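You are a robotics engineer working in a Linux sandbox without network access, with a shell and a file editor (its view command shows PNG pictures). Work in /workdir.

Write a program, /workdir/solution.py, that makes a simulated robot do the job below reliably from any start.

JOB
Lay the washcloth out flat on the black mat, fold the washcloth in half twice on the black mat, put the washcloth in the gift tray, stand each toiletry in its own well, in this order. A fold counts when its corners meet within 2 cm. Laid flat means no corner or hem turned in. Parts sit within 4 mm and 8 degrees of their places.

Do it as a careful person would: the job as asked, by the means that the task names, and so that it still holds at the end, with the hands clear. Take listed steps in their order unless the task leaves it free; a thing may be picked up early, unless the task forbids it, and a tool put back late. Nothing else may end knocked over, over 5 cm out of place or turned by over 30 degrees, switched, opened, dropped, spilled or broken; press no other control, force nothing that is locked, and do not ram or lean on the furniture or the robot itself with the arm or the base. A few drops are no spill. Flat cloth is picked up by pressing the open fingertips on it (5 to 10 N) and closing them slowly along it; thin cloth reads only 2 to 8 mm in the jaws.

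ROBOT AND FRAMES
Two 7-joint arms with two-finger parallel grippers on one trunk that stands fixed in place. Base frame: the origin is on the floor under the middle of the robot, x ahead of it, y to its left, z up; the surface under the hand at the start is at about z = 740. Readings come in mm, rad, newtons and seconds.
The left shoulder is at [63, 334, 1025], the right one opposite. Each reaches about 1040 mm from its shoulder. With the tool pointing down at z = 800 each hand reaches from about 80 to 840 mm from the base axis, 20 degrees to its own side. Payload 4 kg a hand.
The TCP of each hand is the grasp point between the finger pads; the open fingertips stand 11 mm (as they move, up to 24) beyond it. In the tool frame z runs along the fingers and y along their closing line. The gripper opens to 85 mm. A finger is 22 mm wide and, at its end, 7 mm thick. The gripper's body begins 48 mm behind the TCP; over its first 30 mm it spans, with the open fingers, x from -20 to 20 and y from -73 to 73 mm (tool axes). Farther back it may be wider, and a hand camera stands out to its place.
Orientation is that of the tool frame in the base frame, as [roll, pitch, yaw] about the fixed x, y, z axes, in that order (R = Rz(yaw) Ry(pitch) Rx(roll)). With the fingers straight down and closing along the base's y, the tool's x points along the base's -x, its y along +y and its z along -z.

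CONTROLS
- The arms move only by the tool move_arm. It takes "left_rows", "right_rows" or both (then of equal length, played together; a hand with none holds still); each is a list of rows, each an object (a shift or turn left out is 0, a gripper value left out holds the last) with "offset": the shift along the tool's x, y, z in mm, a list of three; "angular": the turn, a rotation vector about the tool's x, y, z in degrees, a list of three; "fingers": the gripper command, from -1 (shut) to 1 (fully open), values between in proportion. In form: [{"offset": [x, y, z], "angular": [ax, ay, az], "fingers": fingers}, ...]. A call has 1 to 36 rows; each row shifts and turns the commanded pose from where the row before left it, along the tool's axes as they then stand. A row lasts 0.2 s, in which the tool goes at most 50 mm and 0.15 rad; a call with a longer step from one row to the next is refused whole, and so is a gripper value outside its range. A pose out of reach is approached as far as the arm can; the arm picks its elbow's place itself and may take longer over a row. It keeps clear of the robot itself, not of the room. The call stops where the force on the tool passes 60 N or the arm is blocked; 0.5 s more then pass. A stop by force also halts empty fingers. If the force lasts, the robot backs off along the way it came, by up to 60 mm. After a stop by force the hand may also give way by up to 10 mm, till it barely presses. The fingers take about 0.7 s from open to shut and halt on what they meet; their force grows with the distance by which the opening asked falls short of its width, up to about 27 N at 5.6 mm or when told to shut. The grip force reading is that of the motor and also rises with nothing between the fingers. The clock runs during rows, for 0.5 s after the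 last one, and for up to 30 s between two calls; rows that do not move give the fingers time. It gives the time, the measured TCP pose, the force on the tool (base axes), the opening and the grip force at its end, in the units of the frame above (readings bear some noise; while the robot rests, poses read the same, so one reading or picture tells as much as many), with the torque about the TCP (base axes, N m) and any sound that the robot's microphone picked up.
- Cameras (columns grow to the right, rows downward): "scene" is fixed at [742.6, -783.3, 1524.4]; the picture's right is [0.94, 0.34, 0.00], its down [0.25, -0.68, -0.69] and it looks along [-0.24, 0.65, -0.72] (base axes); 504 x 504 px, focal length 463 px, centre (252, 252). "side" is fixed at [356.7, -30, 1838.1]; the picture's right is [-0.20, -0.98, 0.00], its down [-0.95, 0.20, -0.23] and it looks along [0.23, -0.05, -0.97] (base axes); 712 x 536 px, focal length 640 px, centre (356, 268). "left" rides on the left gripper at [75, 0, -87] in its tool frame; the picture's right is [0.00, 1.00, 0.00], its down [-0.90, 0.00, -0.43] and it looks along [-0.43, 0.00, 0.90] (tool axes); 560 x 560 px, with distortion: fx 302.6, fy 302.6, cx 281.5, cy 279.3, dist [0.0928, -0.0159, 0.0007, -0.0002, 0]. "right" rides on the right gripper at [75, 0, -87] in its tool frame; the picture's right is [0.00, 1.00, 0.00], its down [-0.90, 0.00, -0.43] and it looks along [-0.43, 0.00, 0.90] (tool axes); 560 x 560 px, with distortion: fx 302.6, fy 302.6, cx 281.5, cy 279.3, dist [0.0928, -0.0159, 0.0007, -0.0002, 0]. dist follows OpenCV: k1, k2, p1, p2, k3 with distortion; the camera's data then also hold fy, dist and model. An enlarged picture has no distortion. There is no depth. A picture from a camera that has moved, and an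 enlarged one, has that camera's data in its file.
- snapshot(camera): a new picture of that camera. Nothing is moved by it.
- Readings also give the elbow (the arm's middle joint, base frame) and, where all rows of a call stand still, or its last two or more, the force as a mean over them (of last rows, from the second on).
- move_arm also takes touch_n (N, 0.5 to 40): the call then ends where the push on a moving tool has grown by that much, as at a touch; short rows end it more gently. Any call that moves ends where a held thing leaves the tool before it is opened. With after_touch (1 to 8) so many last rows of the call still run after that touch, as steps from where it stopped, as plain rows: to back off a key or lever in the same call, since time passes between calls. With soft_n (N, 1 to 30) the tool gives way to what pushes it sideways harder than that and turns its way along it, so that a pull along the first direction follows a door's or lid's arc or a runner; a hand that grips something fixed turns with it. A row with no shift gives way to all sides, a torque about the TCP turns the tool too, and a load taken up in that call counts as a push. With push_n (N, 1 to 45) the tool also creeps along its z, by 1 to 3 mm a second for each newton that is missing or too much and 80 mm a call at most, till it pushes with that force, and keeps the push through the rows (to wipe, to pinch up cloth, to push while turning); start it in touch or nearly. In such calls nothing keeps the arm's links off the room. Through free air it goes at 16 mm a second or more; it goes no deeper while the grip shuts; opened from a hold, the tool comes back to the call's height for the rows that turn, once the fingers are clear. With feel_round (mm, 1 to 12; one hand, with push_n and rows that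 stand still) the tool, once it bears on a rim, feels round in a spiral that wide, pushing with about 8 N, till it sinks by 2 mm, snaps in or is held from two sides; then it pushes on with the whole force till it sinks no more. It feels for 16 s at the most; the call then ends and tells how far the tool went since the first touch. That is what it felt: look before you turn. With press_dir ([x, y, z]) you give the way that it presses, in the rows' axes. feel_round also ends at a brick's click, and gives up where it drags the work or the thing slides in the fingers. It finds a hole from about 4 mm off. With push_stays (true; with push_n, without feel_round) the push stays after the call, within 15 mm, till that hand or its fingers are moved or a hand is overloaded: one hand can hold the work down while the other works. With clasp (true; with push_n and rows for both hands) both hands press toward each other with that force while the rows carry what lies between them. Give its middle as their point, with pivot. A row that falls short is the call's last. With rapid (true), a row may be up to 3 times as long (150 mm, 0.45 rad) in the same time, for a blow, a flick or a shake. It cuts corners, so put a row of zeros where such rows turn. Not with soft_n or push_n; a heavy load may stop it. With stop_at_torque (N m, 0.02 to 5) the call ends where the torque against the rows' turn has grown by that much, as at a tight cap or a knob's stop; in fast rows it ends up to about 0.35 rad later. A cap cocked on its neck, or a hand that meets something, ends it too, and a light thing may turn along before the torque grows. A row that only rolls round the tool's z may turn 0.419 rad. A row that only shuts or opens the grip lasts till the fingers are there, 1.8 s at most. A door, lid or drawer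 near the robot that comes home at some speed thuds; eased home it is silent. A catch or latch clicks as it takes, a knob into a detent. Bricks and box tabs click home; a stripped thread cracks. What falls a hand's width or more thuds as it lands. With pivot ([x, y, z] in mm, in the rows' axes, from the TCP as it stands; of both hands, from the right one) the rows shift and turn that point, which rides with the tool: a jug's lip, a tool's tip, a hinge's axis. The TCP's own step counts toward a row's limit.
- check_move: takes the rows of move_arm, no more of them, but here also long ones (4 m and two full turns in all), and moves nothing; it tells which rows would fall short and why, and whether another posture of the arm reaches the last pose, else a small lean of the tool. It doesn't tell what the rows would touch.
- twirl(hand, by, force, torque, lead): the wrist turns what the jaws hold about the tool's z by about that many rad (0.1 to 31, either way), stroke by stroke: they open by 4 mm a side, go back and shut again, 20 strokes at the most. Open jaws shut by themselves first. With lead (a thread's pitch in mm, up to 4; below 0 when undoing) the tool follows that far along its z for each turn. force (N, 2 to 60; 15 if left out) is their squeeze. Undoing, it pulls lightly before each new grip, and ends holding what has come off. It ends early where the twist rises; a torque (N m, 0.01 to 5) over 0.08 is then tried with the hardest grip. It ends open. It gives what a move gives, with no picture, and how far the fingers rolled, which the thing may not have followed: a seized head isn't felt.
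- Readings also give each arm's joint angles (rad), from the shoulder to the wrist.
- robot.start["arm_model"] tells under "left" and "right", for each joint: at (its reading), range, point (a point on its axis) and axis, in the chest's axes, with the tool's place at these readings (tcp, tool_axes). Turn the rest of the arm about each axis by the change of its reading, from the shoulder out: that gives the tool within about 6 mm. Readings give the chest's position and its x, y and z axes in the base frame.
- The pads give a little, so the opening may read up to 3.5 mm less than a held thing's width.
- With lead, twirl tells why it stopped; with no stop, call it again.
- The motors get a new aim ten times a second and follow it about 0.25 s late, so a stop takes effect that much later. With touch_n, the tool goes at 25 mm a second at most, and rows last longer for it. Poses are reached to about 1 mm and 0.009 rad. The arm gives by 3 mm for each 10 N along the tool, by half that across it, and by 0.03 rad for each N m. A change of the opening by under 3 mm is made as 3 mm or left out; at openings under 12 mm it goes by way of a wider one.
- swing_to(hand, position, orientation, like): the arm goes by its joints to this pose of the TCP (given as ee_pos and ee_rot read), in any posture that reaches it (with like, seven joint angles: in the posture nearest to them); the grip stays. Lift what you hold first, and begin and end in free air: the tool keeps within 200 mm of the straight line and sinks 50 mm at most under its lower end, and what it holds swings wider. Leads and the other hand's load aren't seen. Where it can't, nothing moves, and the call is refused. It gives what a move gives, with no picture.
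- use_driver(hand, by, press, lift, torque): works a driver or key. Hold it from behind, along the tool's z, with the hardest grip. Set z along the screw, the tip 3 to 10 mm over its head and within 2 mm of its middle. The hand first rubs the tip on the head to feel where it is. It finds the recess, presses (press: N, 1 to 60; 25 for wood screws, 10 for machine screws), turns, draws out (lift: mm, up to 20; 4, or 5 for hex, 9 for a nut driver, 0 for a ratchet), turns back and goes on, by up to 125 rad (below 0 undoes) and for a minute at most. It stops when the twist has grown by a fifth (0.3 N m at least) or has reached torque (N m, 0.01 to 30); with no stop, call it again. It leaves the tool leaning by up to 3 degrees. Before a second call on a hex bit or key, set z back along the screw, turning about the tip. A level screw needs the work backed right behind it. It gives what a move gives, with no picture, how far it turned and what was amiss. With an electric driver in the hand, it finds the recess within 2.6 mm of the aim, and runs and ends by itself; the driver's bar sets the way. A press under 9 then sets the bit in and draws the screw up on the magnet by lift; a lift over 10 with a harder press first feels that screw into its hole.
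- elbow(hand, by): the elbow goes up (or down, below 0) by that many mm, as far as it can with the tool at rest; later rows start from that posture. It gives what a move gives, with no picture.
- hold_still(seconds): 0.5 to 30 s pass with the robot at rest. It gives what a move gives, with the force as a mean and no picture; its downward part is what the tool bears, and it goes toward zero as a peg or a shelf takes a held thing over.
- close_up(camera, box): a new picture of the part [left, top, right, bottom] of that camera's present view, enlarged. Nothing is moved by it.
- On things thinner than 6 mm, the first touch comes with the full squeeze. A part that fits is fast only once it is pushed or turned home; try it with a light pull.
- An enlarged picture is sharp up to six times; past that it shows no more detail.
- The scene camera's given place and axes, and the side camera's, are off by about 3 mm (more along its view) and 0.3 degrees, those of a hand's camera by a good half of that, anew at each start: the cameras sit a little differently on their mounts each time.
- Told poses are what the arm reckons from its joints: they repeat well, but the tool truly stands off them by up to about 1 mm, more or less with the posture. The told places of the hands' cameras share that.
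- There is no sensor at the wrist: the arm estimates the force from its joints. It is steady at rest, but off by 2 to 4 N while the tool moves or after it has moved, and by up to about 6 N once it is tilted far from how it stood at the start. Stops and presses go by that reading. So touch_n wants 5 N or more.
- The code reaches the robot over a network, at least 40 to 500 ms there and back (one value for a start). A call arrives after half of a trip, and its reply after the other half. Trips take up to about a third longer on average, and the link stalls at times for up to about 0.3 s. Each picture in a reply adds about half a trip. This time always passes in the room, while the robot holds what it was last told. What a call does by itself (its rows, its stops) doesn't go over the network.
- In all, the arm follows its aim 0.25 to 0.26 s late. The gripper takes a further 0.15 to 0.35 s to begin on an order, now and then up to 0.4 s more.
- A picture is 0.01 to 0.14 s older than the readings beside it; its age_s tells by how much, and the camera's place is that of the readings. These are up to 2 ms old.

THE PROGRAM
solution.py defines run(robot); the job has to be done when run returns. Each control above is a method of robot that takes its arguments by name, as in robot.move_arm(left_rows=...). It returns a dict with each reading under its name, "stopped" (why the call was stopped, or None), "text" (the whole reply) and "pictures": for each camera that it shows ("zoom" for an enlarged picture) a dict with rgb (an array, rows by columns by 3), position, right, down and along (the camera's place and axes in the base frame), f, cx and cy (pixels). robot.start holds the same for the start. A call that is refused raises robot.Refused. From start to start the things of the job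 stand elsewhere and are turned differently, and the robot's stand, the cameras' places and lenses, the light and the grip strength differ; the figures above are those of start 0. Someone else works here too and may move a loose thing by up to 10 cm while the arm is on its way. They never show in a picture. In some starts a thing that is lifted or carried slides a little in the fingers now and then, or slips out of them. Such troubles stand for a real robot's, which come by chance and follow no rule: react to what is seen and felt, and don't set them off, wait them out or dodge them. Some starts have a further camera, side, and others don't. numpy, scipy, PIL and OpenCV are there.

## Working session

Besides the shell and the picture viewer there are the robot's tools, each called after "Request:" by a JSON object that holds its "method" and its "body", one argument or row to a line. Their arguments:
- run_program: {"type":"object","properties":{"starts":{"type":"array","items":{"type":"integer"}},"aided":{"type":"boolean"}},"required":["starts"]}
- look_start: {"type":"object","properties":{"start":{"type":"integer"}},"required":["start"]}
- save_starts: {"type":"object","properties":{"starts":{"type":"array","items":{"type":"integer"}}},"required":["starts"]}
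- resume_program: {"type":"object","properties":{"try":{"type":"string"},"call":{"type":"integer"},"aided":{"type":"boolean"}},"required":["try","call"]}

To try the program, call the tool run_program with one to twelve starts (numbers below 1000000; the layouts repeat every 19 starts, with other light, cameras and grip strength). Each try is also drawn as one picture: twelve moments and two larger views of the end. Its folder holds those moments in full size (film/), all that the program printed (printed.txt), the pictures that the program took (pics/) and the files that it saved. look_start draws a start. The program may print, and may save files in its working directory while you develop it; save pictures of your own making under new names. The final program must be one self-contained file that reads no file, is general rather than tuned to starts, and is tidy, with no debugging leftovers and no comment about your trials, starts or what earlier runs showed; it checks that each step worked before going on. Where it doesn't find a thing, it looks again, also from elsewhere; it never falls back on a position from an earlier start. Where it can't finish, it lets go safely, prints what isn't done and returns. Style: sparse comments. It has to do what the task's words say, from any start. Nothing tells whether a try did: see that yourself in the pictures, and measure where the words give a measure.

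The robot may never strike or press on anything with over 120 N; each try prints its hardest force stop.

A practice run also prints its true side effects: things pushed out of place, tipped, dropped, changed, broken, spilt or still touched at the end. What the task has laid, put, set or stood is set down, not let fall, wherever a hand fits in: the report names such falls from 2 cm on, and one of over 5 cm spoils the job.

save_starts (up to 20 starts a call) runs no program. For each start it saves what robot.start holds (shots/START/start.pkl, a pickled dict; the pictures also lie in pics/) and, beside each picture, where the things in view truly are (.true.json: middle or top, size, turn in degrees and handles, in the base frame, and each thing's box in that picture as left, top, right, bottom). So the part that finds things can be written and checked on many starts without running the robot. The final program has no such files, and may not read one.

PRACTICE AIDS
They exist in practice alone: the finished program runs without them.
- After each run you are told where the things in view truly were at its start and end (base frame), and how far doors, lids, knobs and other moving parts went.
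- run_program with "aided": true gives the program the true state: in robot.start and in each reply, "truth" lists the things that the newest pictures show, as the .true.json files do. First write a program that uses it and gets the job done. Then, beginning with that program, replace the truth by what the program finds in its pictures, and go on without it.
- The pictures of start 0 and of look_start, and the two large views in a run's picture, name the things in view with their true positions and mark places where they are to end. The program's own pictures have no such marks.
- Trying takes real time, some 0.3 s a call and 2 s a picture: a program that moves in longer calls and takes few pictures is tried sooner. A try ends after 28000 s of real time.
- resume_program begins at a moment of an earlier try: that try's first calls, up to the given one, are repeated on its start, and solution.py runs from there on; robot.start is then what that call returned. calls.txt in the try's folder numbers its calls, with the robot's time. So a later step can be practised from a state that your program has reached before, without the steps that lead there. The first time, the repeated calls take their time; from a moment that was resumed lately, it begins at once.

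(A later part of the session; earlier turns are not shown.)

```bash
cd /workdir && wc -l src/*.py dev/shim.py && cat src/a_motion.py && cat dev/mk.sh dev/s2.sh dev/s.sh dev/shim.py
```

```text
   397 src/a_motion.py
   258 src/b_clothvis.py
   139 src/c_trayvis.py
   209 src/d_itemvis.py
   516 src/e_cloth.py
   426 src/f_items.py
    20 src/z_run.py
   112 dev/shim.py
  2077 total
import copy
import functools
import itertools

import cv2
import numpy as np
from scipy import ndimage, optimize, spatial
from scipy.spatial.transform import Rotation as Rot

HANDS = ('left', 'right')
SIDE = {'left': 1.0, 'right': -1.0}
OTHER = {'left': 'right', 'right': 'left'}
UP = np.array([0.0, 0.0, 1.0])
UPPER_ARM, FOREARM, WRIST = 420.8, 314.4, 309.5
OPEN = 85.0
TABLE = 740.0


class Trouble(Exception):
    """A step did not work."""


# ---------------------------------------------------------------- geometry

def vec(*a):
    return np.array(a, float)


def at(p, z):
    return vec(p[0], p[1], z)


def norm(v):
    return float(np.linalg.norm(v))


def unit(v):
    return np.asarray(v, float) / max(norm(v), 1e-9)


def heading(v):
    return float(np.degrees(np.arctan2(v[1], v[0])))


def toward(deg):
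    return vec(np.cos(np.radians(deg)), np.sin(np.radians(deg)), 0)


def wrap(deg, period=360):
    return (deg + period / 2) % period - period / 2


def turn(axis, deg):
    return Rot.from_rotvec(unit(axis) * np.radians(deg)).as_matrix()


def down(yaw):
    """Fingers straight down, the camera on the side that `yaw` points to."""
    return turn(UP, yaw) @ np.diag([1.0, -1.0, -1.0])


def lean(R, way, deg):
    """Tips the tool so that the fingers point more along the level direction `way`."""
    return turn(np.cross(way, UP), deg) @ R


def tip_length(opening):
    """How far the fingertips stand beyond the TCP."""
    return np.sqrt(57.15 ** 2 - (opening / 2 - 6) ** 2) - 32.8


def tcp(tip, R, opening=0.0):
    return tip - tip_length(opening) * R[:, 2]


def square(centre, half, yaw=0.0):
    return np.array([centre + toward(yaw + a) * half * np.sqrt(2) for a in (45, 135, 225, 315)])


def shoulder(hand):
    return vec(60, 332 * SIDE[hand], 1025)


def zyz(M):
    return (np.arctan2(M[1, 2], M[0, 2]), np.arccos(np.clip(M[2, 2], -1, 1)), np.arctan2(M[2, 1], -M[2, 0]))


def posture(hand, p, R):
    """Joint angles with the elbow up for a tool pose, or None if it is too far."""
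    span = p - WRIST * R[:, 2] - shoulder(hand)
    d = norm(span)
    if not 250 < d < UPPER_ARM + FOREARM - 3:
        return None
    azimuth = np.arctan2(span[1], span[0])
    bend = np.arccos((d * d - UPPER_ARM ** 2 - FOREARM ** 2) / (2 * UPPER_ARM * FOREARM))
    upper = np.arccos(span[2] / d) - np.arctan2(FOREARM * np.sin(bend), UPPER_ARM + FOREARM * np.cos(bend))
    ca, sa, cf, sf = np.cos(azimuth), np.sin(azimuth), np.cos(upper + bend), np.sin(upper + bend)
    forearm = np.array([[ca * cf, -sa, ca * sf], [sa * cf, ca, sa * sf], [-sf, 0, cf]])
    a, b, c = zyz(forearm.T @ R * vec(-1, -1, 1))
    s = SIDE[hand]
    return vec(-s * azimuth, upper, 0, bend, s * a, b, s * c)


def ease(hand, p, R, roll=True):
    """Roughly the radians left to the nearest joint limit; below 0 the pose is to be avoided."""
    q = posture(hand, p, R)
    if q is None:
        return -0.5 - abs(norm(p - WRIST * R[:, 2] - shoulder(hand)) - 500) / 500
    return min(q[1] + 0.1, q[3] - 0.3, 2.45 - q[3], 1.98 - q[5], q[5] * np.cos(q[4]) - 0.3, 2.7 - abs(q[6]) * roll)


def within_reach(hand, tip, R):
    """The pose with the shut fingertips at `tip`, leaned away from R no more than the arm needs."""
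    outward = at(tip - shoulder(hand), 0)
    leans = {deg: lean(R, outward, deg) for deg in range(-40, 51, 2)}
    best = max(leans, key=lambda deg: min(0.06, ease(hand, tcp(tip, leans[deg]), leans[deg], False)) - abs(deg) / 2000)
    return tcp(tip, leans[best]), leans[best]


def gap(left, right):
    """Roughly the free space between the two arms with the hands at these poses."""
    places = [(0, 0, 0), (0, 35, -60), (0, -35, -60), (70, 0, -100), (0, 0, -130), (0, 0, -200), (0, 0, -WRIST)]
    radii = vec(15, 30, 30, 35, 48, 48, 65, 60, 60, 60)
    balls = []
    for hand, (p, R) in zip(HANDS, (left, right)):
        points = p + np.array(places) @ R.T
        elbow = (points[-1] + shoulder(hand)) / 2 + UP * 200
        balls.append(np.vstack([points, np.linspace(points[-1], elbow, 4)[1:]]))
    return (np.linalg.norm(balls[0][:, None] - balls[1], axis=2) - radii[:, None] - radii).min()


def clearance(points, pose, opening, camera=True):
    """How far each point is from the hand at this pose."""
    w, tip = opening / 2, tip_length(opening)
    boxes = np.array([[(-11, w, -48), (11, w + 8, tip)], [(-13, w, -48), (13, w + 20, tip - 18)],
                      [(-20, w, -48), (20, w + 33, tip - 36)], [(-20, 0, -78), (20, 73, -48)],
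                      [(-45, 0, -300), (45, 50, -78)]] + [[(45, 0, -128), (100, 50, -72)]] * camera)
    local = (points - pose[0]) @ pose[1]
    local[..., 1] = np.abs(local[..., 1])
    local = local[..., None, :]
    return np.linalg.norm(local - np.clip(local, boxes[:, 0], boxes[:, 1]), axis=-1).min(-1)


def between(a, b, step=35.0, spin=0.13, rows=1):
    """Poses (p, R, opening) along the straight way from pose a to pose b."""
    shift = b[0] - a[0]
    rotation = Rot.from_matrix(a[1].T @ b[1]).as_rotvec()
    n = max(rows, int(np.ceil(norm(shift) / step)), int(np.ceil(norm(rotation) / spin)))
    opening = b[2] if len(b) > 2 else None
    return [(a[0] + shift * k / n, a[1] @ Rot.from_rotvec(rotation * k / n).as_matrix(), opening)
            for k in range(1, n + 1)]


def rows_of(start, poses):
    """The rows for move_arm that lead from a pose through further ones."""
    p, R = start
    rows = []
    for q, Q, opening in poses:
        row = {'offset': (R.T @ (q - p)).tolist(), 'angular': Rot.from_matrix(R.T @ Q).as_rotvec(degrees=True).tolist()}
        if opening is not None:
            row['fingers'] = float(np.clip(2 * opening / OPEN - 1, -1, 1))
        rows.append(row)
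        p, R = q, Q
    return rows


# ---------------------------------------------------------------- pictures

class View:
    """A picture with its camera."""

    def __init__(self, picture):
        self.rgb = picture['rgb']
        self.origin = np.array(picture['position'], float)
        self.axes = np.array([unit(picture[k]) for k in ('right', 'down', 'along')])
        self.focal = vec(picture['f'], picture.get('fy', picture['f']))
        self.centre = vec(picture['cx'], picture['cy']) - 0.5
        self.dist = np.array(picture.get('dist', np.zeros(5)), float)
        self.size = vec(self.rgb.shape[1], self.rgb.shape[0])

    def adjusted(self, error):
        """The same picture with its camera shifted (mm) and turned (degrees) along its own axes."""
        view = copy.copy(self)
        view.origin = self.origin + error[:3] @ self.axes
        view.axes = Rot.from_rotvec(error[3:], degrees=True).as_matrix() @ self.axes
        return view

    def distort(self, xy):
        k1, k2, p1, p2, k3 = self.dist
        x, y = xy[..., 0], xy[..., 1]
        r = np.minimum(x * x + y * y, 2.5)
        gain = 1 + r * (k1 + r * (k2 + r * k3))
        return np.stack([x * gain + 2 * p1 * x * y + p2 * (r + 2 * x * x),
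                         y * gain + 2 * p2 * x * y + p1 * (r + 2 * y * y)], -1)

    def project(self, points):
        c = (np.asarray(points, float) - self.origin) @ self.axes.T
        return self.distort(np.clip(c[..., :2] / np.maximum(c[..., 2:], 1e-3), -9, 9)) * self.focal + self.centre

    def rays(self, pixels):
        seen = (np.asarray(pixels, float) - self.centre) / self.focal
        xy = seen.copy()
        for _ in range(10):
            xy += seen - self.distort(xy)
        return np.concatenate([xy, np.ones_like(xy[..., :1])], -1) @ self.axes

    def on_plane(self, pixels, z):
        d = self.rays(pixels)
        return self.origin + d * ((z - self.origin[2]) / np.minimum(d[..., 2:], -1e-3))

    def inside(self, pixels, margin=0):
        return np.all((pixels >= margin) & (pixels <= self.size - 1 - margin), -1)

    def sample(self, image, points):
        """Values of `image`, laid out like this picture, at a grid of places in the room."""
        uv = self.project(points).astype(np.float32)
        return cv2.remap(image, uv[..., 0], uv[..., 1], cv2.INTER_LINEAR)


# ---------------------------------------------------------------- the robot

class Rig:
    """Moves in base-frame poses and keeps the latest readings."""

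    def __init__(self, robot):
        self.robot = robot
        self.state = dict(robot.start)
        pictures = robot.start.get('pictures') or {}
        self.mounts = {hand: (View(pictures[hand]), *self.pose(hand)) for hand in HANDS if hand in pictures}
        self.errors = {hand: (np.zeros(6), np.zeros(3)) for hand in HANDS}

    def call(self, name, **arguments):
        reply = getattr(self.robot, name)(**arguments)
        self.state.update(reply)
        note(self, name, reply)  # DEV
        return reply

    def pose(self, hand):
        return (np.array(self.state[hand + '_ee_pos'], float),
                Rot.from_euler('xyz', self.state[hand + '_ee_rot']).as_matrix())

    def tip(self, hand):
        p, R = self.pose(hand)
        return p + tip_length(0) * R[:, 2]

    def width(self, hand):
        return self.state[hand + '_width']

    def force(self, hand):
        return np.array(self.state[hand + '_force'], float)

    def play(self, paths, **options):
        """Runs each hand's list of poses; False if the move was stopped or fell short."""
        n = max(len(path) for path in paths.values())
        paths = {hand: path + path[-1:] * (n - len(path)) for hand, path in paths.items()}
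        for first in range(0, n, 36):
            part = {hand: path[first:first + 36] for hand, path in paths.items()}
            reply = self.call('move_arm', **{h + '_rows': rows_of(self.pose(h), part[h]) for h in part}, **options)
            log_miss(self, part)  # DEV
            if reply['stopped'] or any(norm(self.pose(h)[0] - part[h][-1][0]) > 12 for h in part):
                return False
        return True

    def move(self, goals, step=35.0, **options):
        """Takes each hand straight through its list of poses, the hands keeping time with each other."""
        last = {hand: self.pose(hand) for hand in goals}
        paths = {hand: [] for hand in goals}
        for stage in zip(*goals.values()):
            n = max(len(between(last[hand], goal, step)) for hand, goal in zip(goals, stage))
            for hand, goal in zip(goals, stage):
                paths[hand] += between(last[hand], goal, step, rows=n)
                last[hand] = goal
        return self.play(paths, **options)

    def go(self, hand, p, R=None, opening=None, step=35.0, **options):
        return self.move({hand: [(p, self.pose(hand)[1] if R is None else R, opening)]}, step, **options)

    def fingers(self, hands, opening):
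        self.call('move_arm', **{hand + '_rows': [{'fingers': 2 * opening / OPEN - 1}] for hand in hands})

    def route(self, hand, p, R, opening, step=45.0):
        """A straight way that turns the wrist the way round that its last joint allows."""
        start, S = self.pose(hand)
        axis = np.cross(S[:, 2], R[:, 2])
        tilt = unit(axis) * np.arctan2(norm(axis), S[:, 2] @ R[:, 2])
        rest = (Rot.from_rotvec(tilt).as_matrix() @ S).T @ R
        wanted = self.roll_to(hand, p, R)
        roll = wanted + wrap(np.arctan2(rest[1, 0], rest[0, 0]) - wanted, 2 * np.pi)
        n = max(1, int(np.ceil(norm(p - start) / step)), int(np.ceil(np.hypot(roll, norm(tilt)) / 0.145)))
        return [(start + (p - start) * s,
                 Rot.from_rotvec(tilt * s).as_matrix() @ S @ Rot.from_rotvec(UP * roll * s).as_matrix(), opening)
                for s in np.arange(1, n + 1) / n]

    def roll_to(self, hand, p, R):
        q = posture(hand, p, R)
        return 0.0 if q is None else SIDE[hand] * (q[6] - self.state[hand + '_joint angles'][6])

    def swing(self, hand, p, R):
        """Goes by the joints, which also brings a cramped arm back to its usual posture."""
        like = posture(hand, p, R)
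        try:
            return like is not None and not self.call(
                'swing_to', hand=hand, position=p.tolist(), like=like.tolist(),
                orientation=Rot.from_matrix(R).as_euler('xyz').tolist())['stopped']
        except self.robot.Refused:
            log('swing refused')  # DEV
            return False

    def travel(self, goals, opening=None):
        """Takes hands through free air to their poses."""
        for _ in range(2):
            if self.play({hand: self.route(hand, *goal, opening) for hand, goal in goals.items()}):
                break
            if self.state['stopped']:
                return False
        for hand, (p, R) in goals.items():
            q = self.state[hand + '_joint angles']
            cramped = q[5] < 0 or max(abs(q[0]), abs(q[2])) > 2.2 or norm(self.pose(hand)[0] - p) > 12
            if cramped and opening and min(p[2], self.pose(hand)[0][2]) > TABLE + 160:
                self.swing(hand, p, R)
        return all(norm(self.pose(hand)[0] - p) < 12 for hand, (p, R) in goals.items())

    def rise(self, hands, z):
        low = {hand: self.pose(hand) for hand in hands if self.pose(hand)[0][2] < z - 5}
        if low:
            self.move({hand: [(at(p, z), R)] for hand, (p, R) in low.items()})

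    def corrected(self, hand, picture):
        on_mount, in_room = self.errors[hand]
        view = View(picture).adjusted(on_mount)
        view.origin -= in_room
        keep(self, hand, view)  # DEV
        return view

    def snap(self, hand):
        return self.corrected(hand, self.call('snapshot', camera=hand)['pictures'][hand])

    def camera(self, hand, p, R):
        """The hand's camera as it stands at this pose of the tool."""
        if hand not in self.mounts:
            self.mounts[hand] = (self.snap(hand), *self.pose(hand))
        known, q, Q = self.mounts[hand]
        view = copy.copy(known)
        view.origin = p + R @ Q.T @ (known.origin - q)
        view.axes = known.axes @ Q @ R.T
        return view

    def zoom(self, hand, points):
        """An enlarged picture, by the hand's camera, of these points."""
        view = self.camera(hand, *self.pose(hand))
        uv = view.project(points)
        half = int(np.clip((uv.max(0) - uv.min(0)).max() / 2, 40, view.size.min() / 2))
        centre = np.clip((uv.max(0) + uv.min(0)) / 2, half, view.size - half).astype(int)
        box = [int(v) for v in (*(centre - half), *(centre + half))]
        return self.corrected(hand, self.call('close_up', camera=hand, box=box)['pictures']['zoom'])

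    def unhidden(self, hand, view, points):
        """Which of the points this hand leaves in sight."""
        rays = points - view.origin
        rays /= np.linalg.norm(rays, axis=1, keepdims=True)
        depths = norm(self.pose(hand)[0] - view.origin) * np.linspace(0.4, 1.4, 40)
        steps = view.origin + rays[:, None] * depths[:, None]
        return clearance(steps, self.pose(hand), self.width(hand), False).min(1) > 3

    def calibrate(self, hand, poses, sight):
        """Learns the camera's errors; `sight` gives the site in a view and which of its edge points show."""
        sightings, reached = [], []
        for pose in poses:
            self.travel({hand: pose}, OPEN)
            view = self.snap(hand)
            site, shown = sight(view)
            if site is None:
                return False
            sightings.append((view, site, shown))
            reached.append(self.pose(hand))
        on_mount = mount_error(sightings)
        if on_mount is None:
            return False
        offsets = np.concatenate([view.origin - p for (view, _, _), (p, _) in zip(sightings, reached)])
        in_room = np.linalg.lstsq(np.vstack([np.c_[R, np.eye(3, 2)] for _, R in reached]), offsets, rcond=None)[0][3:]
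        log('INROOM', in_room)  # DEV
        self.errors[hand] = on_mount, at(in_room, 0)
        return True

    def vantage(self, hand, target, eye, yaws=(0, 90, -90, 180)):
        """A pose from which the camera, at or near `eye`, sees the target clear of the fingers."""
        mount = self.camera(hand, np.zeros(3), np.eye(3)).origin
        home = unit(at(shoulder(hand) - eye, 0))
        choices = []
        for yaw, pull in itertools.product(yaws, (0, 40, -40, 80, -80, 120, 170, 230, 300)):
            place = eye + home * pull
            ray, wanted = down(yaw) @ unit(vec(-0.14, 0, 1)), unit(target - place)
            axis = np.cross(ray, wanted)
            R = turn(axis, np.degrees(np.arcsin(norm(axis)))) @ down(yaw)
            p = place - R @ mount
            choices.append((5 * min(0.12, ease(hand, p, R)) - abs(pull) / 800 - abs(self.roll_to(hand, p, R)) / 15, p, R))
        return max(choices, key=lambda choice: choice[0])[1:]
cd /workdir; cat src/[a-y]*.py dev/shim.py $1 > solution.py; python3 -m py_compile solution.py; date
sh /workdir/dev/s.sh $1 | grep -v -E "^(smooth|f1raw)" | sed -E 's/ top [0-9]+ *$//; s/ spans.*//; s/ #[0-9]+ \[/ [/; s/== runs.[0-9]*_start/\n== /; s/PARAM //; s/ span 234//' | tr '\n' '|' | sed 's/||/\n/g'
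cd /workdir; for d in $(ls -dv runs/$1_start*); do echo "== $d"; grep -E "${2:-PARAM|RESULT|TROUBLE}" $d/log.txt | sed -E "s/RESULT //; s/'//g; s/(round[0-9]+ #[0-9]+ open 0\.[0-8][0-9]).*/\1/" | awk '/^round.* open 0\.[0-8][0-9]$/{printf "%s%s ", $2, "="$4; next} {print}' | cut -c1-190; done; date

import time as _time
_LOG = open('log.txt', 'w'); _T0 = _time.time(); _N = [0]; VERBOSE = [1]
np.set_printoptions(precision=1, suppress=True, linewidth=200)
def _fmt(x):
    if isinstance(x, (float, np.floating)): return '%.2f' % x
    if isinstance(x, np.ndarray): return str(np.round(x.astype(float), 1).tolist())
    if isinstance(x, (list, tuple)): return '(' + ', '.join(_fmt(v) for v in x) + ')'
    return str(x)
def log(*a):
    _LOG.write(' '.join(_fmt(x) for x in a) + '\n'); _LOG.flush()
_PREV = {}
def truth(rig, name, key='centre'):
    for t in rig.state.get('truth') or []:
        if t['name'] == name and key in t: return t
def note(rig, name, rep):
    _N[0] += 1
    s = '#%d %s' % (_N[0], name[:5])
    if 't' in rep:
        s += ' t=%.1f r=%d' % (rep['t'], _time.time() - _T0)
        for h in HANDS:
            cur = np.array(rep[h + '_ee_pos'] + [rep[h + '_width'], rep[h + '_gripper_force'] / 3, rep[h + '_joint angles'][6] * 30])
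            if h not in _PREV or np.abs(cur - _PREV[h]).max() > 0.7:
                s += ' | %s %s F%s w%.1f g%.0f' % (h[0].upper(), rep[h + '_ee_pos'], rep[h + '_force'], rep[h + '_width'], rep[h + '_gripper_force'])
                if VERBOSE[0] > 1: s += ' q%s' % np.round(rep[h + '_joint angles'], 1).tolist()
            _PREV[h] = cur
        t = truth(rig, 'washcloth')
        if t:
            c = np.array(t['own_corners']).astype(int)
            if 'c' not in _PREV or np.abs(c - _PREV['c']).max() > 1:
                s += ' | C ' + ' '.join(','.join(map(str, v)) for v in c) + ' o%.2f top%d' % (t['lies_open'], t['top_z']); _PREV['c'] = c
    for t in rep.get('truth') or []:
        if (t['name'] in PARTS or t['name'] == 'gift tray') and 'centre' in t:
            c = np.array(t['centre'] + [t['tilt']])
            if t['name'] not in _PREV or np.abs(c - _PREV[t['name']]).max() > 0.5:
                p, R = rig.pose('right'); rel = (c[:3] - p) @ R
                s += ' | %s %s' % (t['name'][:4], c.astype(int).tolist()) + (' in%s' % np.round(rel, 1).tolist() if norm(rel) < 60 else '')
            _PREV[t['name']] = c
    log(s.replace(', ', ','))
    for l in rep['text'].split('\n'):
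        if not l.startswith(('t:', 'left_', 'right_', 'chest', 'taken')) and 'joints allow' not in l and 'of its own' not in l:
            log('   >>', l.split('; the commanded')[0][:220])
def show(rig, cam, Pt, r):
    if not SHOW[0]: return
    if cam not in _PREV:
        try: _PREV[cam] = View(rig.robot.start['pictures'][cam]) if cam in rig.robot.start['pictures'] else View(rig.call('snapshot', camera=cam)['pictures'][cam])
        except Exception: return
    view = _PREV[cam]; uv = view.project(Pt + r * np.vstack([np.eye(3), -np.eye(3)]))
    half = min((uv.max(0) - uv.min(0)).max() / 2, view.size.min() / 2)
    mid = np.clip((uv.max(0) + uv.min(0)) / 2, half, view.size - half)
    v = rig.call('close_up', camera=cam, box=[int(round(v)) for v in (*(mid - half), *(mid + half))])['pictures']['zoom']
    cv2.imwrite('show_%03d.jpg' % _N[0], v['rgb'][..., ::-1])
SHOW = [1]
def corners(rig): return np.array(truth(rig, 'washcloth')['own_corners'], float)
P = {}
def log_corners(rig, cs):
    C = corners(rig) if truth(rig, 'washcloth') else np.zeros((1, 3))
    for c in cs:
        k = np.argmin(np.linalg.norm((C - c.point)[:, :2], axis=1))
        log('CORNER', c.point[:2], 'true', k, 'err', int(norm((C[k] - c.point)[:2])), 'score', int(c.score), 'h', int(c.height), 'ang', int(c.angle), 'rad', c.radius, 'len', *c.lengths)
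KEYS = {(533, 50): 0, (576, 190): 1, (500, 269): 2, (501, 239): 3, (543, 120): 4, (518, 142): 5, (517, 175): 6, (492, 203): 7, (484, 289): 8, (415, 148): 9, (477, 183): 10, (546, 161): 11, (496, 231): 12, (527, 84): 13, (628, 76): 14, (514, 306): 15, (538, 110): 16, (471, 199): 17, (534, 263): 18}
def layout(rig):
    m = np.array(truth(rig, 'washcloth')['centre'][:2])
    return KEYS[min(KEYS, key=lambda k: norm(m - k))]
def result(rig, tag, view=None):
    t = truth(rig, 'washcloth')
    if view is not None: cv2.imwrite('view_%s.jpg' % tag, view.rgb[..., ::-1])
    if not t: return
    C = corners(rig); D = np.linalg.norm((C[:, None] - C)[..., :2], axis=2); D3 = np.linalg.norm(C[:, None] - C, axis=2)
    s = ''
    if tag.startswith('f1'):
        for i in np.argsort(-C[:, 1])[[0, 3]]:
            j = np.argsort(D[i])[1]; a, b = (i, j) if C[i, 2] > C[j, 2] else (j, i); s += ' %d-%d%s' % (a, b, (C[a] - C[b]).astype(int).tolist())
    else:
        o = np.argsort(C[:, 2]); s = 'maxxy %d max3 %d ' % (D.max(), D3.max()) + str((C[o] - C[o[0]]).astype(int)[1:].tolist())
    log('RESULT', tag, '#%d' % _N[0], s.replace(', ', ','), 'open', t['lies_open'], 'top', int(t['top_z']), t['centre'], '' if view is None else box_round(cloth_outline(view, 752)))

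import pickle
_D = open('d.pkl', 'wb')
def keep(rig, hand, view):
    pickle.dump(dict(kind='view', n=_N[0], hand=hand, pose=rig.pose(hand), width=rig.width(hand), origin=view.origin, axes=view.axes, truth=rig.state.get('truth'), cast=P.get('cast')), _D); _D.flush()
def log_miss(rig, part):
    for h in part: pickle.dump(dict(kind='miss', n=_N[0], hand=h, goal=part[h][-1], pose=rig.pose(h), stopped=rig.state['stopped']), _D)
def flat_result(rig, tag):
    t = truth(rig, 'washcloth')
    if not t: return
    C = corners(rig); c = C - C.mean(0); o = np.argsort(np.arctan2(c[:, 1], c[:, 0]) % (2 * np.pi)); c = c[o]
    log('RESULT', tag, '#%d' % _N[0], 'open', t['lies_open'], 'top', int(t['top_z']), 'spans', str(np.linalg.norm((c - np.roll(c, 1, 0))[:, :2], axis=1).astype(int)), 'diag', str((np.linalg.norm((c[:2] - c[2:])[:, :2], axis=1) / 2 ** .5).astype(int)), 'z', str((C[o, 2] - 745).astype(int)), 'at', str(C.mean(0)[:2].astype(int)), 'yaw %d' % (heading(c[0] - c[3]) - 90))
def stack(rig, tag, yaw, view=None):
    t = truth(rig, 'washcloth')
    if not t: return
    if view is not None:
        cv2.imwrite('%s_%03d.jpg' % (tag, _N[0]), view.rgb[..., ::-1])
        pickle.dump(dict(kind='stack', tag=tag, n=_N[0], view=view.__dict__, C=corners(rig)[P['order']], yaw=yaw, par={k: v for k, v in P.items()}), _D); _D.flush()
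    C = corners(rig)[P['order']] @ turn(UP, yaw); D = np.linalg.norm((C[:, None] - C)[..., :2], axis=2)
    s = str(np.round([C[1] - C[0], C[2] - C[3]]).astype(int).tolist()) + ' max %d' % max(D[0, 1], D[2, 3]) if tag[:2] == 'f1' else str(np.round(C[1:] - C[0]).astype(int).tolist()) + ' max %d' % D.max()
    o = None if view is None else cloth_outline(view, 754)
    log('RESULT', tag, '#%d' % _N[0], s.replace(', ', ','), 'top', int(t['top_z']), '' if o is None else '%s fill %.2f' % (box_round(o)[1].astype(int), area(o) / box_round(o)[1].prod()))
def order_corners(rig):
    if truth(rig, 'washcloth'):
        c = corners(rig) - corners(rig).mean(0); P['order'] = [int(np.argmax(c @ toward(a))) for a in (135, 45, -45, -135)]
def log_layers(rig, view, top, outer, way):
    if not truth(rig, 'washcloth') or 'order' not in P: log('LAYERS', top, outer); return
    C = corners(rig)[P['order']]; k = 2 if wrap(way) < 0 else 1 if norm(C[0] - C[3]) > 150 else 3
    A = np.array([toward(way - 45), toward(way + 45)]); near = C[np.linalg.norm(C - C[k], axis=1) < 80]
    log('LAYERS', k, 'top err', None if top is None else A @ (top - C[k]), 'outer err', A @ outer - (near @ A.T).max(0))
    pickle.dump(dict(kind='layers', n=_N[0], view=view.__dict__, c=C[k], outer=outer, way=way), _D); _D.flush()

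def log_thing(rig, tag, th):
    t = truth(rig, th.name)
    log('THING' if tag == 'spot' else 'RESULT', tag, th.name[:4], th.middle, 'tilt %d' % np.degrees(np.arccos(np.clip(th.R[2, 2], -1, 1))), 'q', th.score, th.quality, *(() if not t else ('err', th.middle - t['centre'], 'tilt', t['tilt'])))
P.update(h0=7, inset=53, fine=4, h1=9, jaws2=60, x2=-10, over2=13.5, dx2=2, bite3=44, x3=-10, step3=17, tilt3=20, t1=-15, t2=-8, fine2=6, h2=16)
```

```bash
cd /workdir && cat src/f_items.py
```

```text
# ---------------------------------------------------------------- handling the toiletries

HAND = 'right'
LEVEL = np.eye(3)[:2]


class Grasp:
    """A hold from above on a standing toiletry, leaned no more than the arm needs."""

    def __init__(self, thing, yaw, higher):
        self.width = thing.size[1]
        self.opening = self.width + 16
        self.height = max(thing.height - 22, TRAY_TOP - WELL_FLOOR + 3 + tip_length(self.width)) + higher
        self.R = within_reach(HAND, thing.point(self.height - 10), down(yaw))[1]

    def pose(self, thing, above=0.0):
        pads = thing.point(self.height - 12)
        return pads - 12 * self.R[:, 2] + UP * above, self.R


def holding(pose, thing, goal):
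    """The pose at which a hand that holds the thing from `pose` has brought it to `goal`."""
    rotation = goal.R @ thing.R.T
    return goal.foot + rotation @ (pose[0] - thing.foot), rotation @ pose[1]


def raised(pose, by):
    return pose[0] + UP * by, pose[1]


def reachable(pose):
    return within_reach(HAND, pose[0] + tip_length(0) * pose[1][:, 2], pose[1])


class Finder:
    """Keeps track of the tray and the toiletries."""

    def __init__(self, rig):
        self.rig = rig
        self.tray = self.cast = None
        self.things = {}
        self.placed, self.handled = set(), set()

    def look(self, target, eye):
        self.rig.rise([HAND], SAFE_Z)
        self.rig.travel({HAND: self.rig.vantage(HAND, target, eye, (-90, 90))}, OPEN)
        return self.rig.snap(HAND)

    def seated(self, name):
        return Thing(name, self.tray.spot(WELL_ROW, WELLS[name][0], WELL_FLOOR), self.tray.R @ turn(UP, 90),
                     TRAY_TOP - WELL_FLOOR)

    def over_tray(self, points, margin=0.0):
        return np.all(np.abs(self.tray.local(points)[..., :2]) < TRAY / 2 + margin, -1)

    def shown(self, view, tray, held=None):
        """Which of the tray's edge points are hidden by neither the hand, the cloth nor a toiletry."""
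        points, cloth = tray.edges()[0], pink_mask(view)
        cover = np.zeros(view.rgb.shape[:2], np.uint8) if cloth is None else np.uint8(cloth)
        for thing in [self.seated(name) for name in self.placed] + [held] * bool(held):
            cv2.fillConvexPoly(cover, cv2.convexHull(np.int32(view.project(thing.surface()))), 1)
        return (self.rig.unhidden(HAND, view, points)
                & (view.sample(cv2.dilate(cover, None, iterations=5), points[None])[0] == 0))

    def track_tray(self, view, held=None, reach=0):
        tray = search_tray(view, self.tray, reach) if reach else self.tray
        tray = fit_site(view, tray, self.shown(view, tray, held))
        self.tray = tray or self.tray
        return tray is not None

    def follow_tray(self, view, held=None):
        return self.track_tray(view, held) or self.track_tray(view, held, 130)

    def find_tray(self):
        near = self.tray
        for x, y in ((0, 0), (100, -120), (-100, -120), (0, 120), (0, -300)):
            self.tray = near.moved(x, y, 0)
            view = self.look(self.tray.spot(0, -30, TRAY_TOP), self.tray.spot(-20, -50, TRAY_TOP + 420))
            if self.track_tray(view, reach=200):
                self.cast = colour_cast(view, self.tray)
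                P['cast'] = self.cast  # DEV
                return
        self.tray = near
        raise Trouble('the tray was not found')

    def calibrate(self):
        """Learns the camera's errors by turning the hand over the wells."""
        def sight(view):
            return (self.tray, self.shown(view, self.tray)) if self.follow_tray(view) else (None, None)

        for higher in (0, 40):
            if self.rig.calibrate(HAND, [within_reach(HAND, self.tray.spot(WELL_ROW, 0, TRAY_TOP + z + higher), down(yaw))
                                         for yaw, z in ((-90, 126), (0, 101), (90, 86))], sight):
                break

    def in_well(self, name, sights):
        seated = self.seated(name)
        seen = fit_thing(seated, sights, LEVEL, step=2, finest=0.25)
        log('RESULT well', name[:4], (seen.foot - seated.foot)[:2], seen.score, seen.quality)  # DEV
        return convincing(seen) and norm(seen.foot - seated.foot) < 3.5

    def check_wells(self):
        """Looks at the wells from two sides, and notes which toiletries stand in theirs."""
        self.find_tray()
        sights = []
        for x in (-100, 70):
            view = self.look(self.tray.spot(WELL_ROW, 0, TRAY_TOP), self.tray.spot(WELL_ROW + x, 0, TRAY_TOP + 300))
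            self.track_tray(view)
            sights.append(Colours(view, self.cast))
        self.placed = {name for name in WELLS if self.in_well(name, sights)}

    def identify(self, name, sights):
        found = search_thing(name, sights, attitudes(name), (TABLE, TRAY_TOP - 6))
        return max(found, key=lambda thing: thing.score + 0.04 * thing.upright, default=None)

    def survey(self):
        """Finds the toiletries that are not in their wells."""
        self.things, sights = {}, []
        wanted = [name for name in WELLS if name not in self.placed]
        for target, eye in (((60, -160), (-30, -250)), ((90, -160), (150, -250)), ((60, -140), (60, -120)),
                            ((-120, -60), (-190, -160)), ((250, -100), (210, -200)), ((60, 40), (150, 0)),
                            ((60, 40), (-60, 0)), ((60, -350), (0, -350)), ((60, -350), (140, -350))):
            view = self.look(self.tray.spot(*target, TABLE), self.tray.spot(*eye, TABLE + 440))
            sights.append(Colours(view, self.cast))
            for earlier, name in itertools.product(sights[-3:-1], wanted):
                thing = name not in self.things and self.identify(name, [earlier, sights[-1]])
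                if thing:
                    self.things[name] = thing.resting(TABLE) if thing.lowest() < TABLE + 12 else thing
            if len(self.things) == len(wanted):
                break
        log('RESULT survey', len(sights), [(n[:4], t.quality) for n, t in self.things.items()])  # DEV

    def inspect(self, thing):
        """Looks closely, from three sides, at a toiletry that may lie or lean anyhow."""
        sights = []
        for angle in (180, 60, -60):
            self.rig.rise([HAND], SAFE_Z)
            eye = at(thing.middle + toward(angle) * 110, TABLE + 290)
            self.rig.travel({HAND: self.rig.vantage(HAND, thing.middle, eye, (-90, 90))}, OPEN)
            sights.append(Colours(self.rig.zoom(HAND, square(thing.middle, 85)), self.cast))
        seen = self.identify(thing.name, sights)
        if seen is None:
            raise Trouble(f'the {thing.name} is no longer where it was seen')
        free = fit_thing(fit_thing(seen, sights, np.eye(3), seen.R.T), sights, np.eye(3), seen.R.T, 2)
        if abs(seen.lowest() - TABLE) < 5 and free.R[:, 2] @ seen.R[:, 2] > 0.98:
            free = seen.resting(TABLE)
        thing = self.things[thing.name] = free if free.round else read_label(free, sights)
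        log_thing(self.rig, 'inspect', thing)  # DEV
        return thing

    def spot_thing(self, thing, reach):
        """Looks again at a toiletry; None if it is not within about `reach` of where it was."""
        sights = [Colours(self.rig.zoom(HAND, np.vstack([square(thing.middle, reach + 40), thing.surface()])), self.cast)]
        found = [fit_thing(thing, sights, LEVEL, [UP], 2)]
        if reach > 20:
            ways = [R for R in attitudes(thing.name) if R[2, 2] > 0.5]
            found += search_thing(thing.name, sights, ways, [thing.lowest()])
        best = max(found, key=lambda t: t.score * convincing(t) * (norm(t.foot - thing.foot) < reach + 15))
        log_thing(self.rig, 'spot', best)  # DEV
        return best if convincing(best) else None


class Packer(Finder):
    """Stands the toiletries in their wells."""

    def obstacles(self, name):
        others = [self.seated(n) for n in self.placed] + [t for n, t in self.things.items() if n != name]
        return np.vstack([self.tray.edges()[0]] + [thing.surface() for thing in others])

    def choose_grasp(self, thing):
        obstacles = self.obstacles(thing.name)
        far = self.tray.local(thing.foot)[0] > 170

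        def merit(grasp):
            p, R = grasp.pose(thing)
            ahead = self.tray.R[:, 0] @ R
            return (min(clearance(obstacles, (p, R), grasp.opening).min(), 16) / 4 + 10 * min(0.06, ease(HAND, p, R))
                    - 8 * abs(R[2, 1]) - 2 * abs(R[2, 0]) - grasp.height / 12 - abs(wrap(heading(R[:, 0]) + 90)) / 400
                    - far * (2 * max(0, ahead[0]) + 0.5 * abs(ahead[1])))

        yaws = range(0, 360, 15) if thing.round else heading(thing.R[:, 0]) + vec(0, 180)
        return max((Grasp(thing, yaw, higher) for yaw in yaws for higher in (0, 17 * (not thing.round))), key=merit)

    def pick(self, name):
        """Closes in on a standing toiletry, looking again at each stage, and takes hold of it."""
        rig, thing = self.rig, self.things[name]
        for _ in range(4):
            grasp = self.choose_grasp(thing)
            rig.rise([HAND], SAFE_Z)
            rig.travel({HAND: within_reach(HAND, at(thing.foot, max(SAFE_Z - 24, thing.point(thing.height + 70)[2])),
                                           grasp.R)}, grasp.opening)
            for above, reach in ((thing.height - grasp.height + 34, 100), (0, 10), (None, 10)):
                before, thing = thing, self.spot_thing(thing, reach)
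                if thing is None and reach > 20:
                    raise Trouble(f'the {name} is no longer where it was seen')
                if thing is None or norm(thing.foot - before.foot) > (10 if reach > 20 else 3):
                    thing = self.things[name] = thing or before
                    break
                if above is None:
                    return self.close_on(before, grasp.height - 12, grasp.width)
                if not rig.go(HAND, *grasp.pose(thing, above), **({} if above else {'touch_n': 7})):
                    break
        raise Trouble(f'the hand did not get round the {name}')

    def grip(self, name, width):
        self.handled.add(name)
        self.rig.fingers([HAND], 0)
        if abs(self.rig.width(HAND) - width) > 3.5:
            raise Trouble(f'the {name} is not held squarely')

    def close_on(self, thing, height, width):
        """Grips a standing toiletry at this height, and returns it as the pads have squared it."""
        self.grip(thing.name, width)
        p, R = self.rig.pose(HAND)
        axis = unit(np.cross(R[:, 1], np.cross(thing.R[:, 2], R[:, 1])))
        pads = thing.point(height)
        pads -= R[:, 1] * ((pads - p) @ R[:, 1])
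        return Thing(thing.name, pads - axis * height, np.c_[np.cross(R[:, 1], axis), R[:, 1], axis])

    def bear(self, name, poses, **options):
        """Takes the held toiletry gently through these poses of the hand; False if the hand was stopped."""
        width = self.rig.width(HAND)
        for pose in poses:
            done = self.rig.play({HAND: self.rig.route(HAND, *pose, None, 18)}, **options)
            if self.rig.width(HAND) < width - 3 or 'left the tool' in str(self.rig.state['stopped']):
                raise Trouble(f'the {name} slipped out of the fingers')
            if not done and self.rig.state['stopped']:
                return False
        return True

    def way_round(self, thing, goal):
        """A waypoint for the foot of a carried toiletry: low, clear of the others, and not over the cloth."""
        obstacles = self.obstacles(thing.name)
        obstacles = obstacles[obstacles[:, 2] > TRAY_TOP + 4]
        obstacles = obstacles[~self.over_tray(obstacles) | (self.tray.local(obstacles)[:, 1] < self.tray.local(goal)[1])]
        choices = []
        for via in [(thing.foot + goal) / 2] + [self.tray.spot(x, y, 0) for x in range(-148, 183, 30) for y in range(-280, -110, 25)]:
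            path = np.vstack([np.linspace(thing.foot, via, 25), np.linspace(via, goal, 25)])
            near = spatial.distance.cdist(obstacles[:, :2], path[:, :2]).min(1) < thing.size[1] / 2 + 26
            z = obstacles[near, 2].max(initial=TRAY_TOP) + 16
            toll = 1 + self.over_tray(path, 15) * (1 + 3 * (self.tray.local(path)[:, 0] < WELL_ROW - 20))
            choices.append((np.linalg.norm(np.diff(path[:, :2], axis=0), axis=1) @ toll[1:] + 6 * z, at(via, z)))
        return min(choices, key=lambda choice: choice[0])[1]

    def insert(self, held, hold, over):
        """Lowers the held toiletry, which is above its well, till it stands on the floor of it."""
        rig = self.rig

        def now():
            return held.carried(hold, rig.pose(HAND))

        before = self.seated(held.name).foot
        if not self.follow_tray(rig.snap(HAND), now()) or norm(self.seated(held.name).foot - before) > 15:
            return False
        self.bear(held.name, [over(TRAY_TOP + 14)])
        self.track_tray(rig.zoom(HAND, np.vstack([square(at(now().foot, TRAY_TOP), 65), now().surface()])), now())
        self.bear(held.name, [over(WELL_FLOOR - 8)], touch_n=7)
        log('RESULT depth', held.name[:4], now().foot - self.seated(held.name).foot)  # DEV
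        if now().foot[2] > TRAY_TOP - 7:
            rig.call('move_arm', right_rows=[{}] * 4, push_n=8, feel_round=5, press_dir=(-rig.pose(HAND)[1][2]).tolist())
            log('RESULT felt', now().foot - self.seated(held.name).foot)  # DEV
        return now().foot[2] < TRAY_TOP - 6

    def place(self, held):
        """Carries the held toiletry to its well; if it will not go in, sets it down again where it stood."""
        rig, name = self.rig, held.name
        hold = rig.pose(HAND)

        def over(z):
            seated = self.seated(name)
            return raised(holding(hold, held, seated), z - seated.foot[2])

        via = self.way_round(held, self.seated(name).foot)
        end = over(via[2])
        way = [raised(hold, 12), reachable(raised(hold, via[2] - held.foot[2])),
               reachable((end[0] + at(via - self.seated(name).foot, 0), end[1])), end]
        passed = list(itertools.takewhile(lambda pose: self.bear(name, [pose]), way))
        if len(passed) < len(way) or not self.insert(held, hold, over):
            self.bear(name, passed[::-1])
            self.bear(name, [raised(hold, -5)], touch_n=7)
            raise Trouble(f'the {name} did not go into its well')
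        self.let_go()
        self.placed.add(name)
        del self.things[name]
        view = rig.snap(HAND)
        if not (self.follow_tray(view) and self.in_well(name, [Colours(view, self.cast)])):
            raise Trouble(f'the {name} does not stand in its well')

    def let_go(self):
        self.rig.fingers([HAND], min(OPEN, self.rig.width(HAND) + 14))
        self.rig.rise([HAND], SAFE_Z + 20)

    def side_holds(self, thing):
        """The poses, each with its width, in which the hand could take a toiletry that lies or leans."""
        if not thing.round:
            lines = [(thing.R[:, k], thing.size[k]) for k in range(3)]
        elif abs(thing.R[2, 2]) > 0.98:
            lines = [(unit(np.cross(thing.R[:, 2], toward(a))), thing.size[0]) for a in range(0, 180, 30)]
        else:
            lines = [(unit(np.cross(thing.R[:, 2], UP)), thing.size[0]), (thing.R[:, 2], thing.height)]
        by_wells = self.over_tray(thing.middle) and self.tray.local(thing.middle)[0] > WELL_ROW - 40
        floor = max(thing.lowest(), TRAY_TOP * by_wells)
        for (line, width), sign, tilt in itertools.product(lines, (1, -1), range(-55, 56, 5)):
            if abs(line[2]) < 0.5 and width < OPEN - 8:
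                along = turn(line, tilt) @ unit(line * line[2] - UP)
                R = np.c_[np.cross(sign * line, along), sign * line, along]
                tip = thing.middle + along * 9
                tip += UP * max(0, floor + 2.5 + 11 * abs(R[2, 0]) + (width / 2 + 14) * abs(line[2]) - tip[2])
                if (tip - thing.middle) @ along > 0:
                    yield (tcp(tip, R, width), R), width

    def plan_righting(self, thing):
        """A hold and a goal on the table: standing if the hand has room for the turn, else lying so that it will."""
        bounds = [self.tray.spot(200 + 0.3 * z, y, TABLE + z) for y in range(-100, 400, 25) for z in range(0, 280, 20)]
        bounds += [self.tray.spot(x, -440, TABLE + z) for x in range(-100, 350, 25) for z in range(0, 210, 20)]
        bounds = [point for point in bounds if norm((point - thing.middle)[:2]) > 90]
        obstacles = np.vstack([self.obstacles(thing.name)[::2], bounds])

        def room(pose, width):
            bulges = pose[0][2] + np.array([(100, 0, -72), (-45, 0, -78)]) @ pose[1][2]
            free = min(15, 150 * ease(HAND, *pose), 150 * ease(HAND, *raised(pose, 90)), bulges.min() - TABLE - 8)
            return min(free, clearance(obstacles, pose, width + 12).min() - 1) if free > 0 else free - 1

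        spots = [self.tray.spot(x, y, TABLE) for x in range(-90, 121, 70) for y in (-175, -225)] + [at(thing.middle, TABLE)]
        spots = [spot for spot in spots if not self.over_tray(spot) and np.linalg.norm((obstacles - spot)[:, :2], axis=1).min() > 60]
        spots = sorted(spots, key=lambda spot: norm(spot - thing.middle))[:4] + [self.tray.spot(-50, 250, MAT_TOP)]
        holds = sorted(((room(*hold), *hold) for hold in self.side_holds(thing)), key=lambda h: 6 * h[1][1][2, 2] - h[0])
        plans = []
        for k, (free, pose, width) in enumerate(holds):
            line = pose[1][:, 1]
            endwise = abs(line @ thing.R[:, 2]) > 0.5
            top = -pose[1][:, 2] if endwise else thing.R[:, 2]
            pitches = [0] * (k < 4) if endwise else [0] * (free > 0) + [90, -90] * (k < 4)
            for pitch, yaw in itertools.product(pitches, range(0, 360, 30)):
                rotation = turn(UP, yaw) @ turn((0, 1, 0), pitch) @ np.array([np.cross(line, top), line, top])
                if (rotation @ pose[1])[2, 2] > -0.55:
                    continue
                for spot in spots:
                    goal = thing.moved(spot - thing.middle, rotation).resting(spot[2])
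                    rooms = [room(holding(pose, thing, goal), width)]
                    if not goal.upright:
                        R = lean(down(heading(-goal.R[:, 2])), -goal.R[:, 2], 55)
                        rooms.append(room((tcp(goal.middle + UP * 4, R, thing.size[1]), R), thing.size[1]))
                    merit = free + sum(rooms) + 40 * goal.upright - norm(spot - thing.middle) / 25
                    if min(rooms) > 2:
                        plans.append((merit, pose, width, goal))
        if not plans:
            raise Trouble(f'there is no room to stand the {thing.name} up')
        log('RESULT plan', len(plans), holds[0][0], max(p[0] for p in plans))  # DEV
        return max(plans, key=lambda plan: plan[0])[1:]

    def shift(self, thing, pose, width, goal):
        """Takes a toiletry with the hand at this pose and sets it down as `goal`."""
        rig, name = self.rig, thing.name
        opening = min(OPEN, width + 12)
        rig.rise([HAND], SAFE_Z)
        rig.travel({HAND: reachable(raised(pose, SAFE_Z - pose[0][2]))}, opening)
        rig.travel({HAND: raised(pose, 70)}, opening)
        seen = self.spot_thing(thing, 10)
        if seen is None or norm(seen.middle - thing.middle) > 8:
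            raise Trouble(f'the {name} is no longer where it was seen')
        pose, thing = holding(pose, thing, seen), seen
        rig.go(HAND, *raised(pose, 45))
        rig.go(HAND, *pose, touch_n=7)
        if norm(rig.pose(HAND)[0] - pose[0]) > 5:
            return self.coax(thing)
        self.grip(name, width)
        hold = rig.pose(HAND)
        end = holding(hold, thing, goal)
        obstacles = self.obstacles(name)
        near = spatial.distance.cdist(obstacles[:, :2], np.linspace(hold[0], end[0], 30)[:, :2]).min(1) < 150
        z = obstacles[near, 2].max(initial=TABLE) + 65
        out = thing.R[:, 2] if thing.R[2, 2] > 0.7 else UP
        self.bear(name, [(hold[0] + out * 22, hold[1])] + [reachable((at(p, z), R)) for p, R in (hold, end)] + [raised(end, 20)])
        self.bear(name, [raised(end, -8)], touch_n=6)
        self.let_go()
        self.things[name] = goal

    def coax(self, thing):
        """With the shut fingertips on its top, draws a toiletry away from what leaves the fingers no room."""
        rig, obstacles = self.rig, self.obstacles(thing.name)
        away = at(thing.middle - obstacles[np.argmin(np.linalg.norm(obstacles - thing.middle, axis=1))], 0)
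        R = max((down(heading(away) + a) for a in (0, 180)), key=lambda R: ease(HAND, thing.middle, R))
        top = within_reach(HAND, at(thing.middle + unit(away) * 4, thing.surface()[:, 2].max()), R)
        rig.rise([HAND], SAFE_Z)
        rig.travel({HAND: reachable(raised(top, SAFE_Z - top[0][2]))}, 0)
        rig.go(HAND, *raised(top, 30))
        rig.go(HAND, *raised(top, -10), touch_n=5)
        rig.go(HAND, rig.pose(HAND)[0] + unit(away) * 25, step=3, touch_n=12)
        rig.rise([HAND], SAFE_Z)
        log('RESULT coaxed')  # DEV

    def stand_up(self, name):
        """Sees to it that the toiletry stands upright on the table."""
        thing = self.things[name]
        if thing.upright and thing.lowest() < TABLE + 1 and name not in self.handled:
            return
        for _ in range(6):
            thing = self.inspect(self.things[name])
            if thing.upright and thing.lowest() < TABLE + 5:
                return
            self.shift(thing, *self.plan_righting(thing))
        raise Trouble(f'the {name} could not be stood up')

    def pack(self):
        """Places the toiletries one by one, and looks at everything anew after each mishap."""
        mishaps = dict.fromkeys(WELLS, 0)
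        for _ in range(12):
            self.survey()
            if not self.things:
                break
            for name in sorted(self.things, key=lambda n: (mishaps[n] - 2 * self.over_tray(self.things[n].middle), -WELLS[n][0])):
                try:
                    self.stand_up(name)
                    self.place(self.pick(name))
                except Trouble as trouble:
                    log('TROUBLE', trouble)  # DEV
                    mishaps[name] += 1
                    self.let_go()
                    break
            self.check_wells()
            if len(self.placed) == len(WELLS):
                return
        raise Trouble('not in their wells: ' + ', '.join(name for name in WELLS if name not in self.placed))
```

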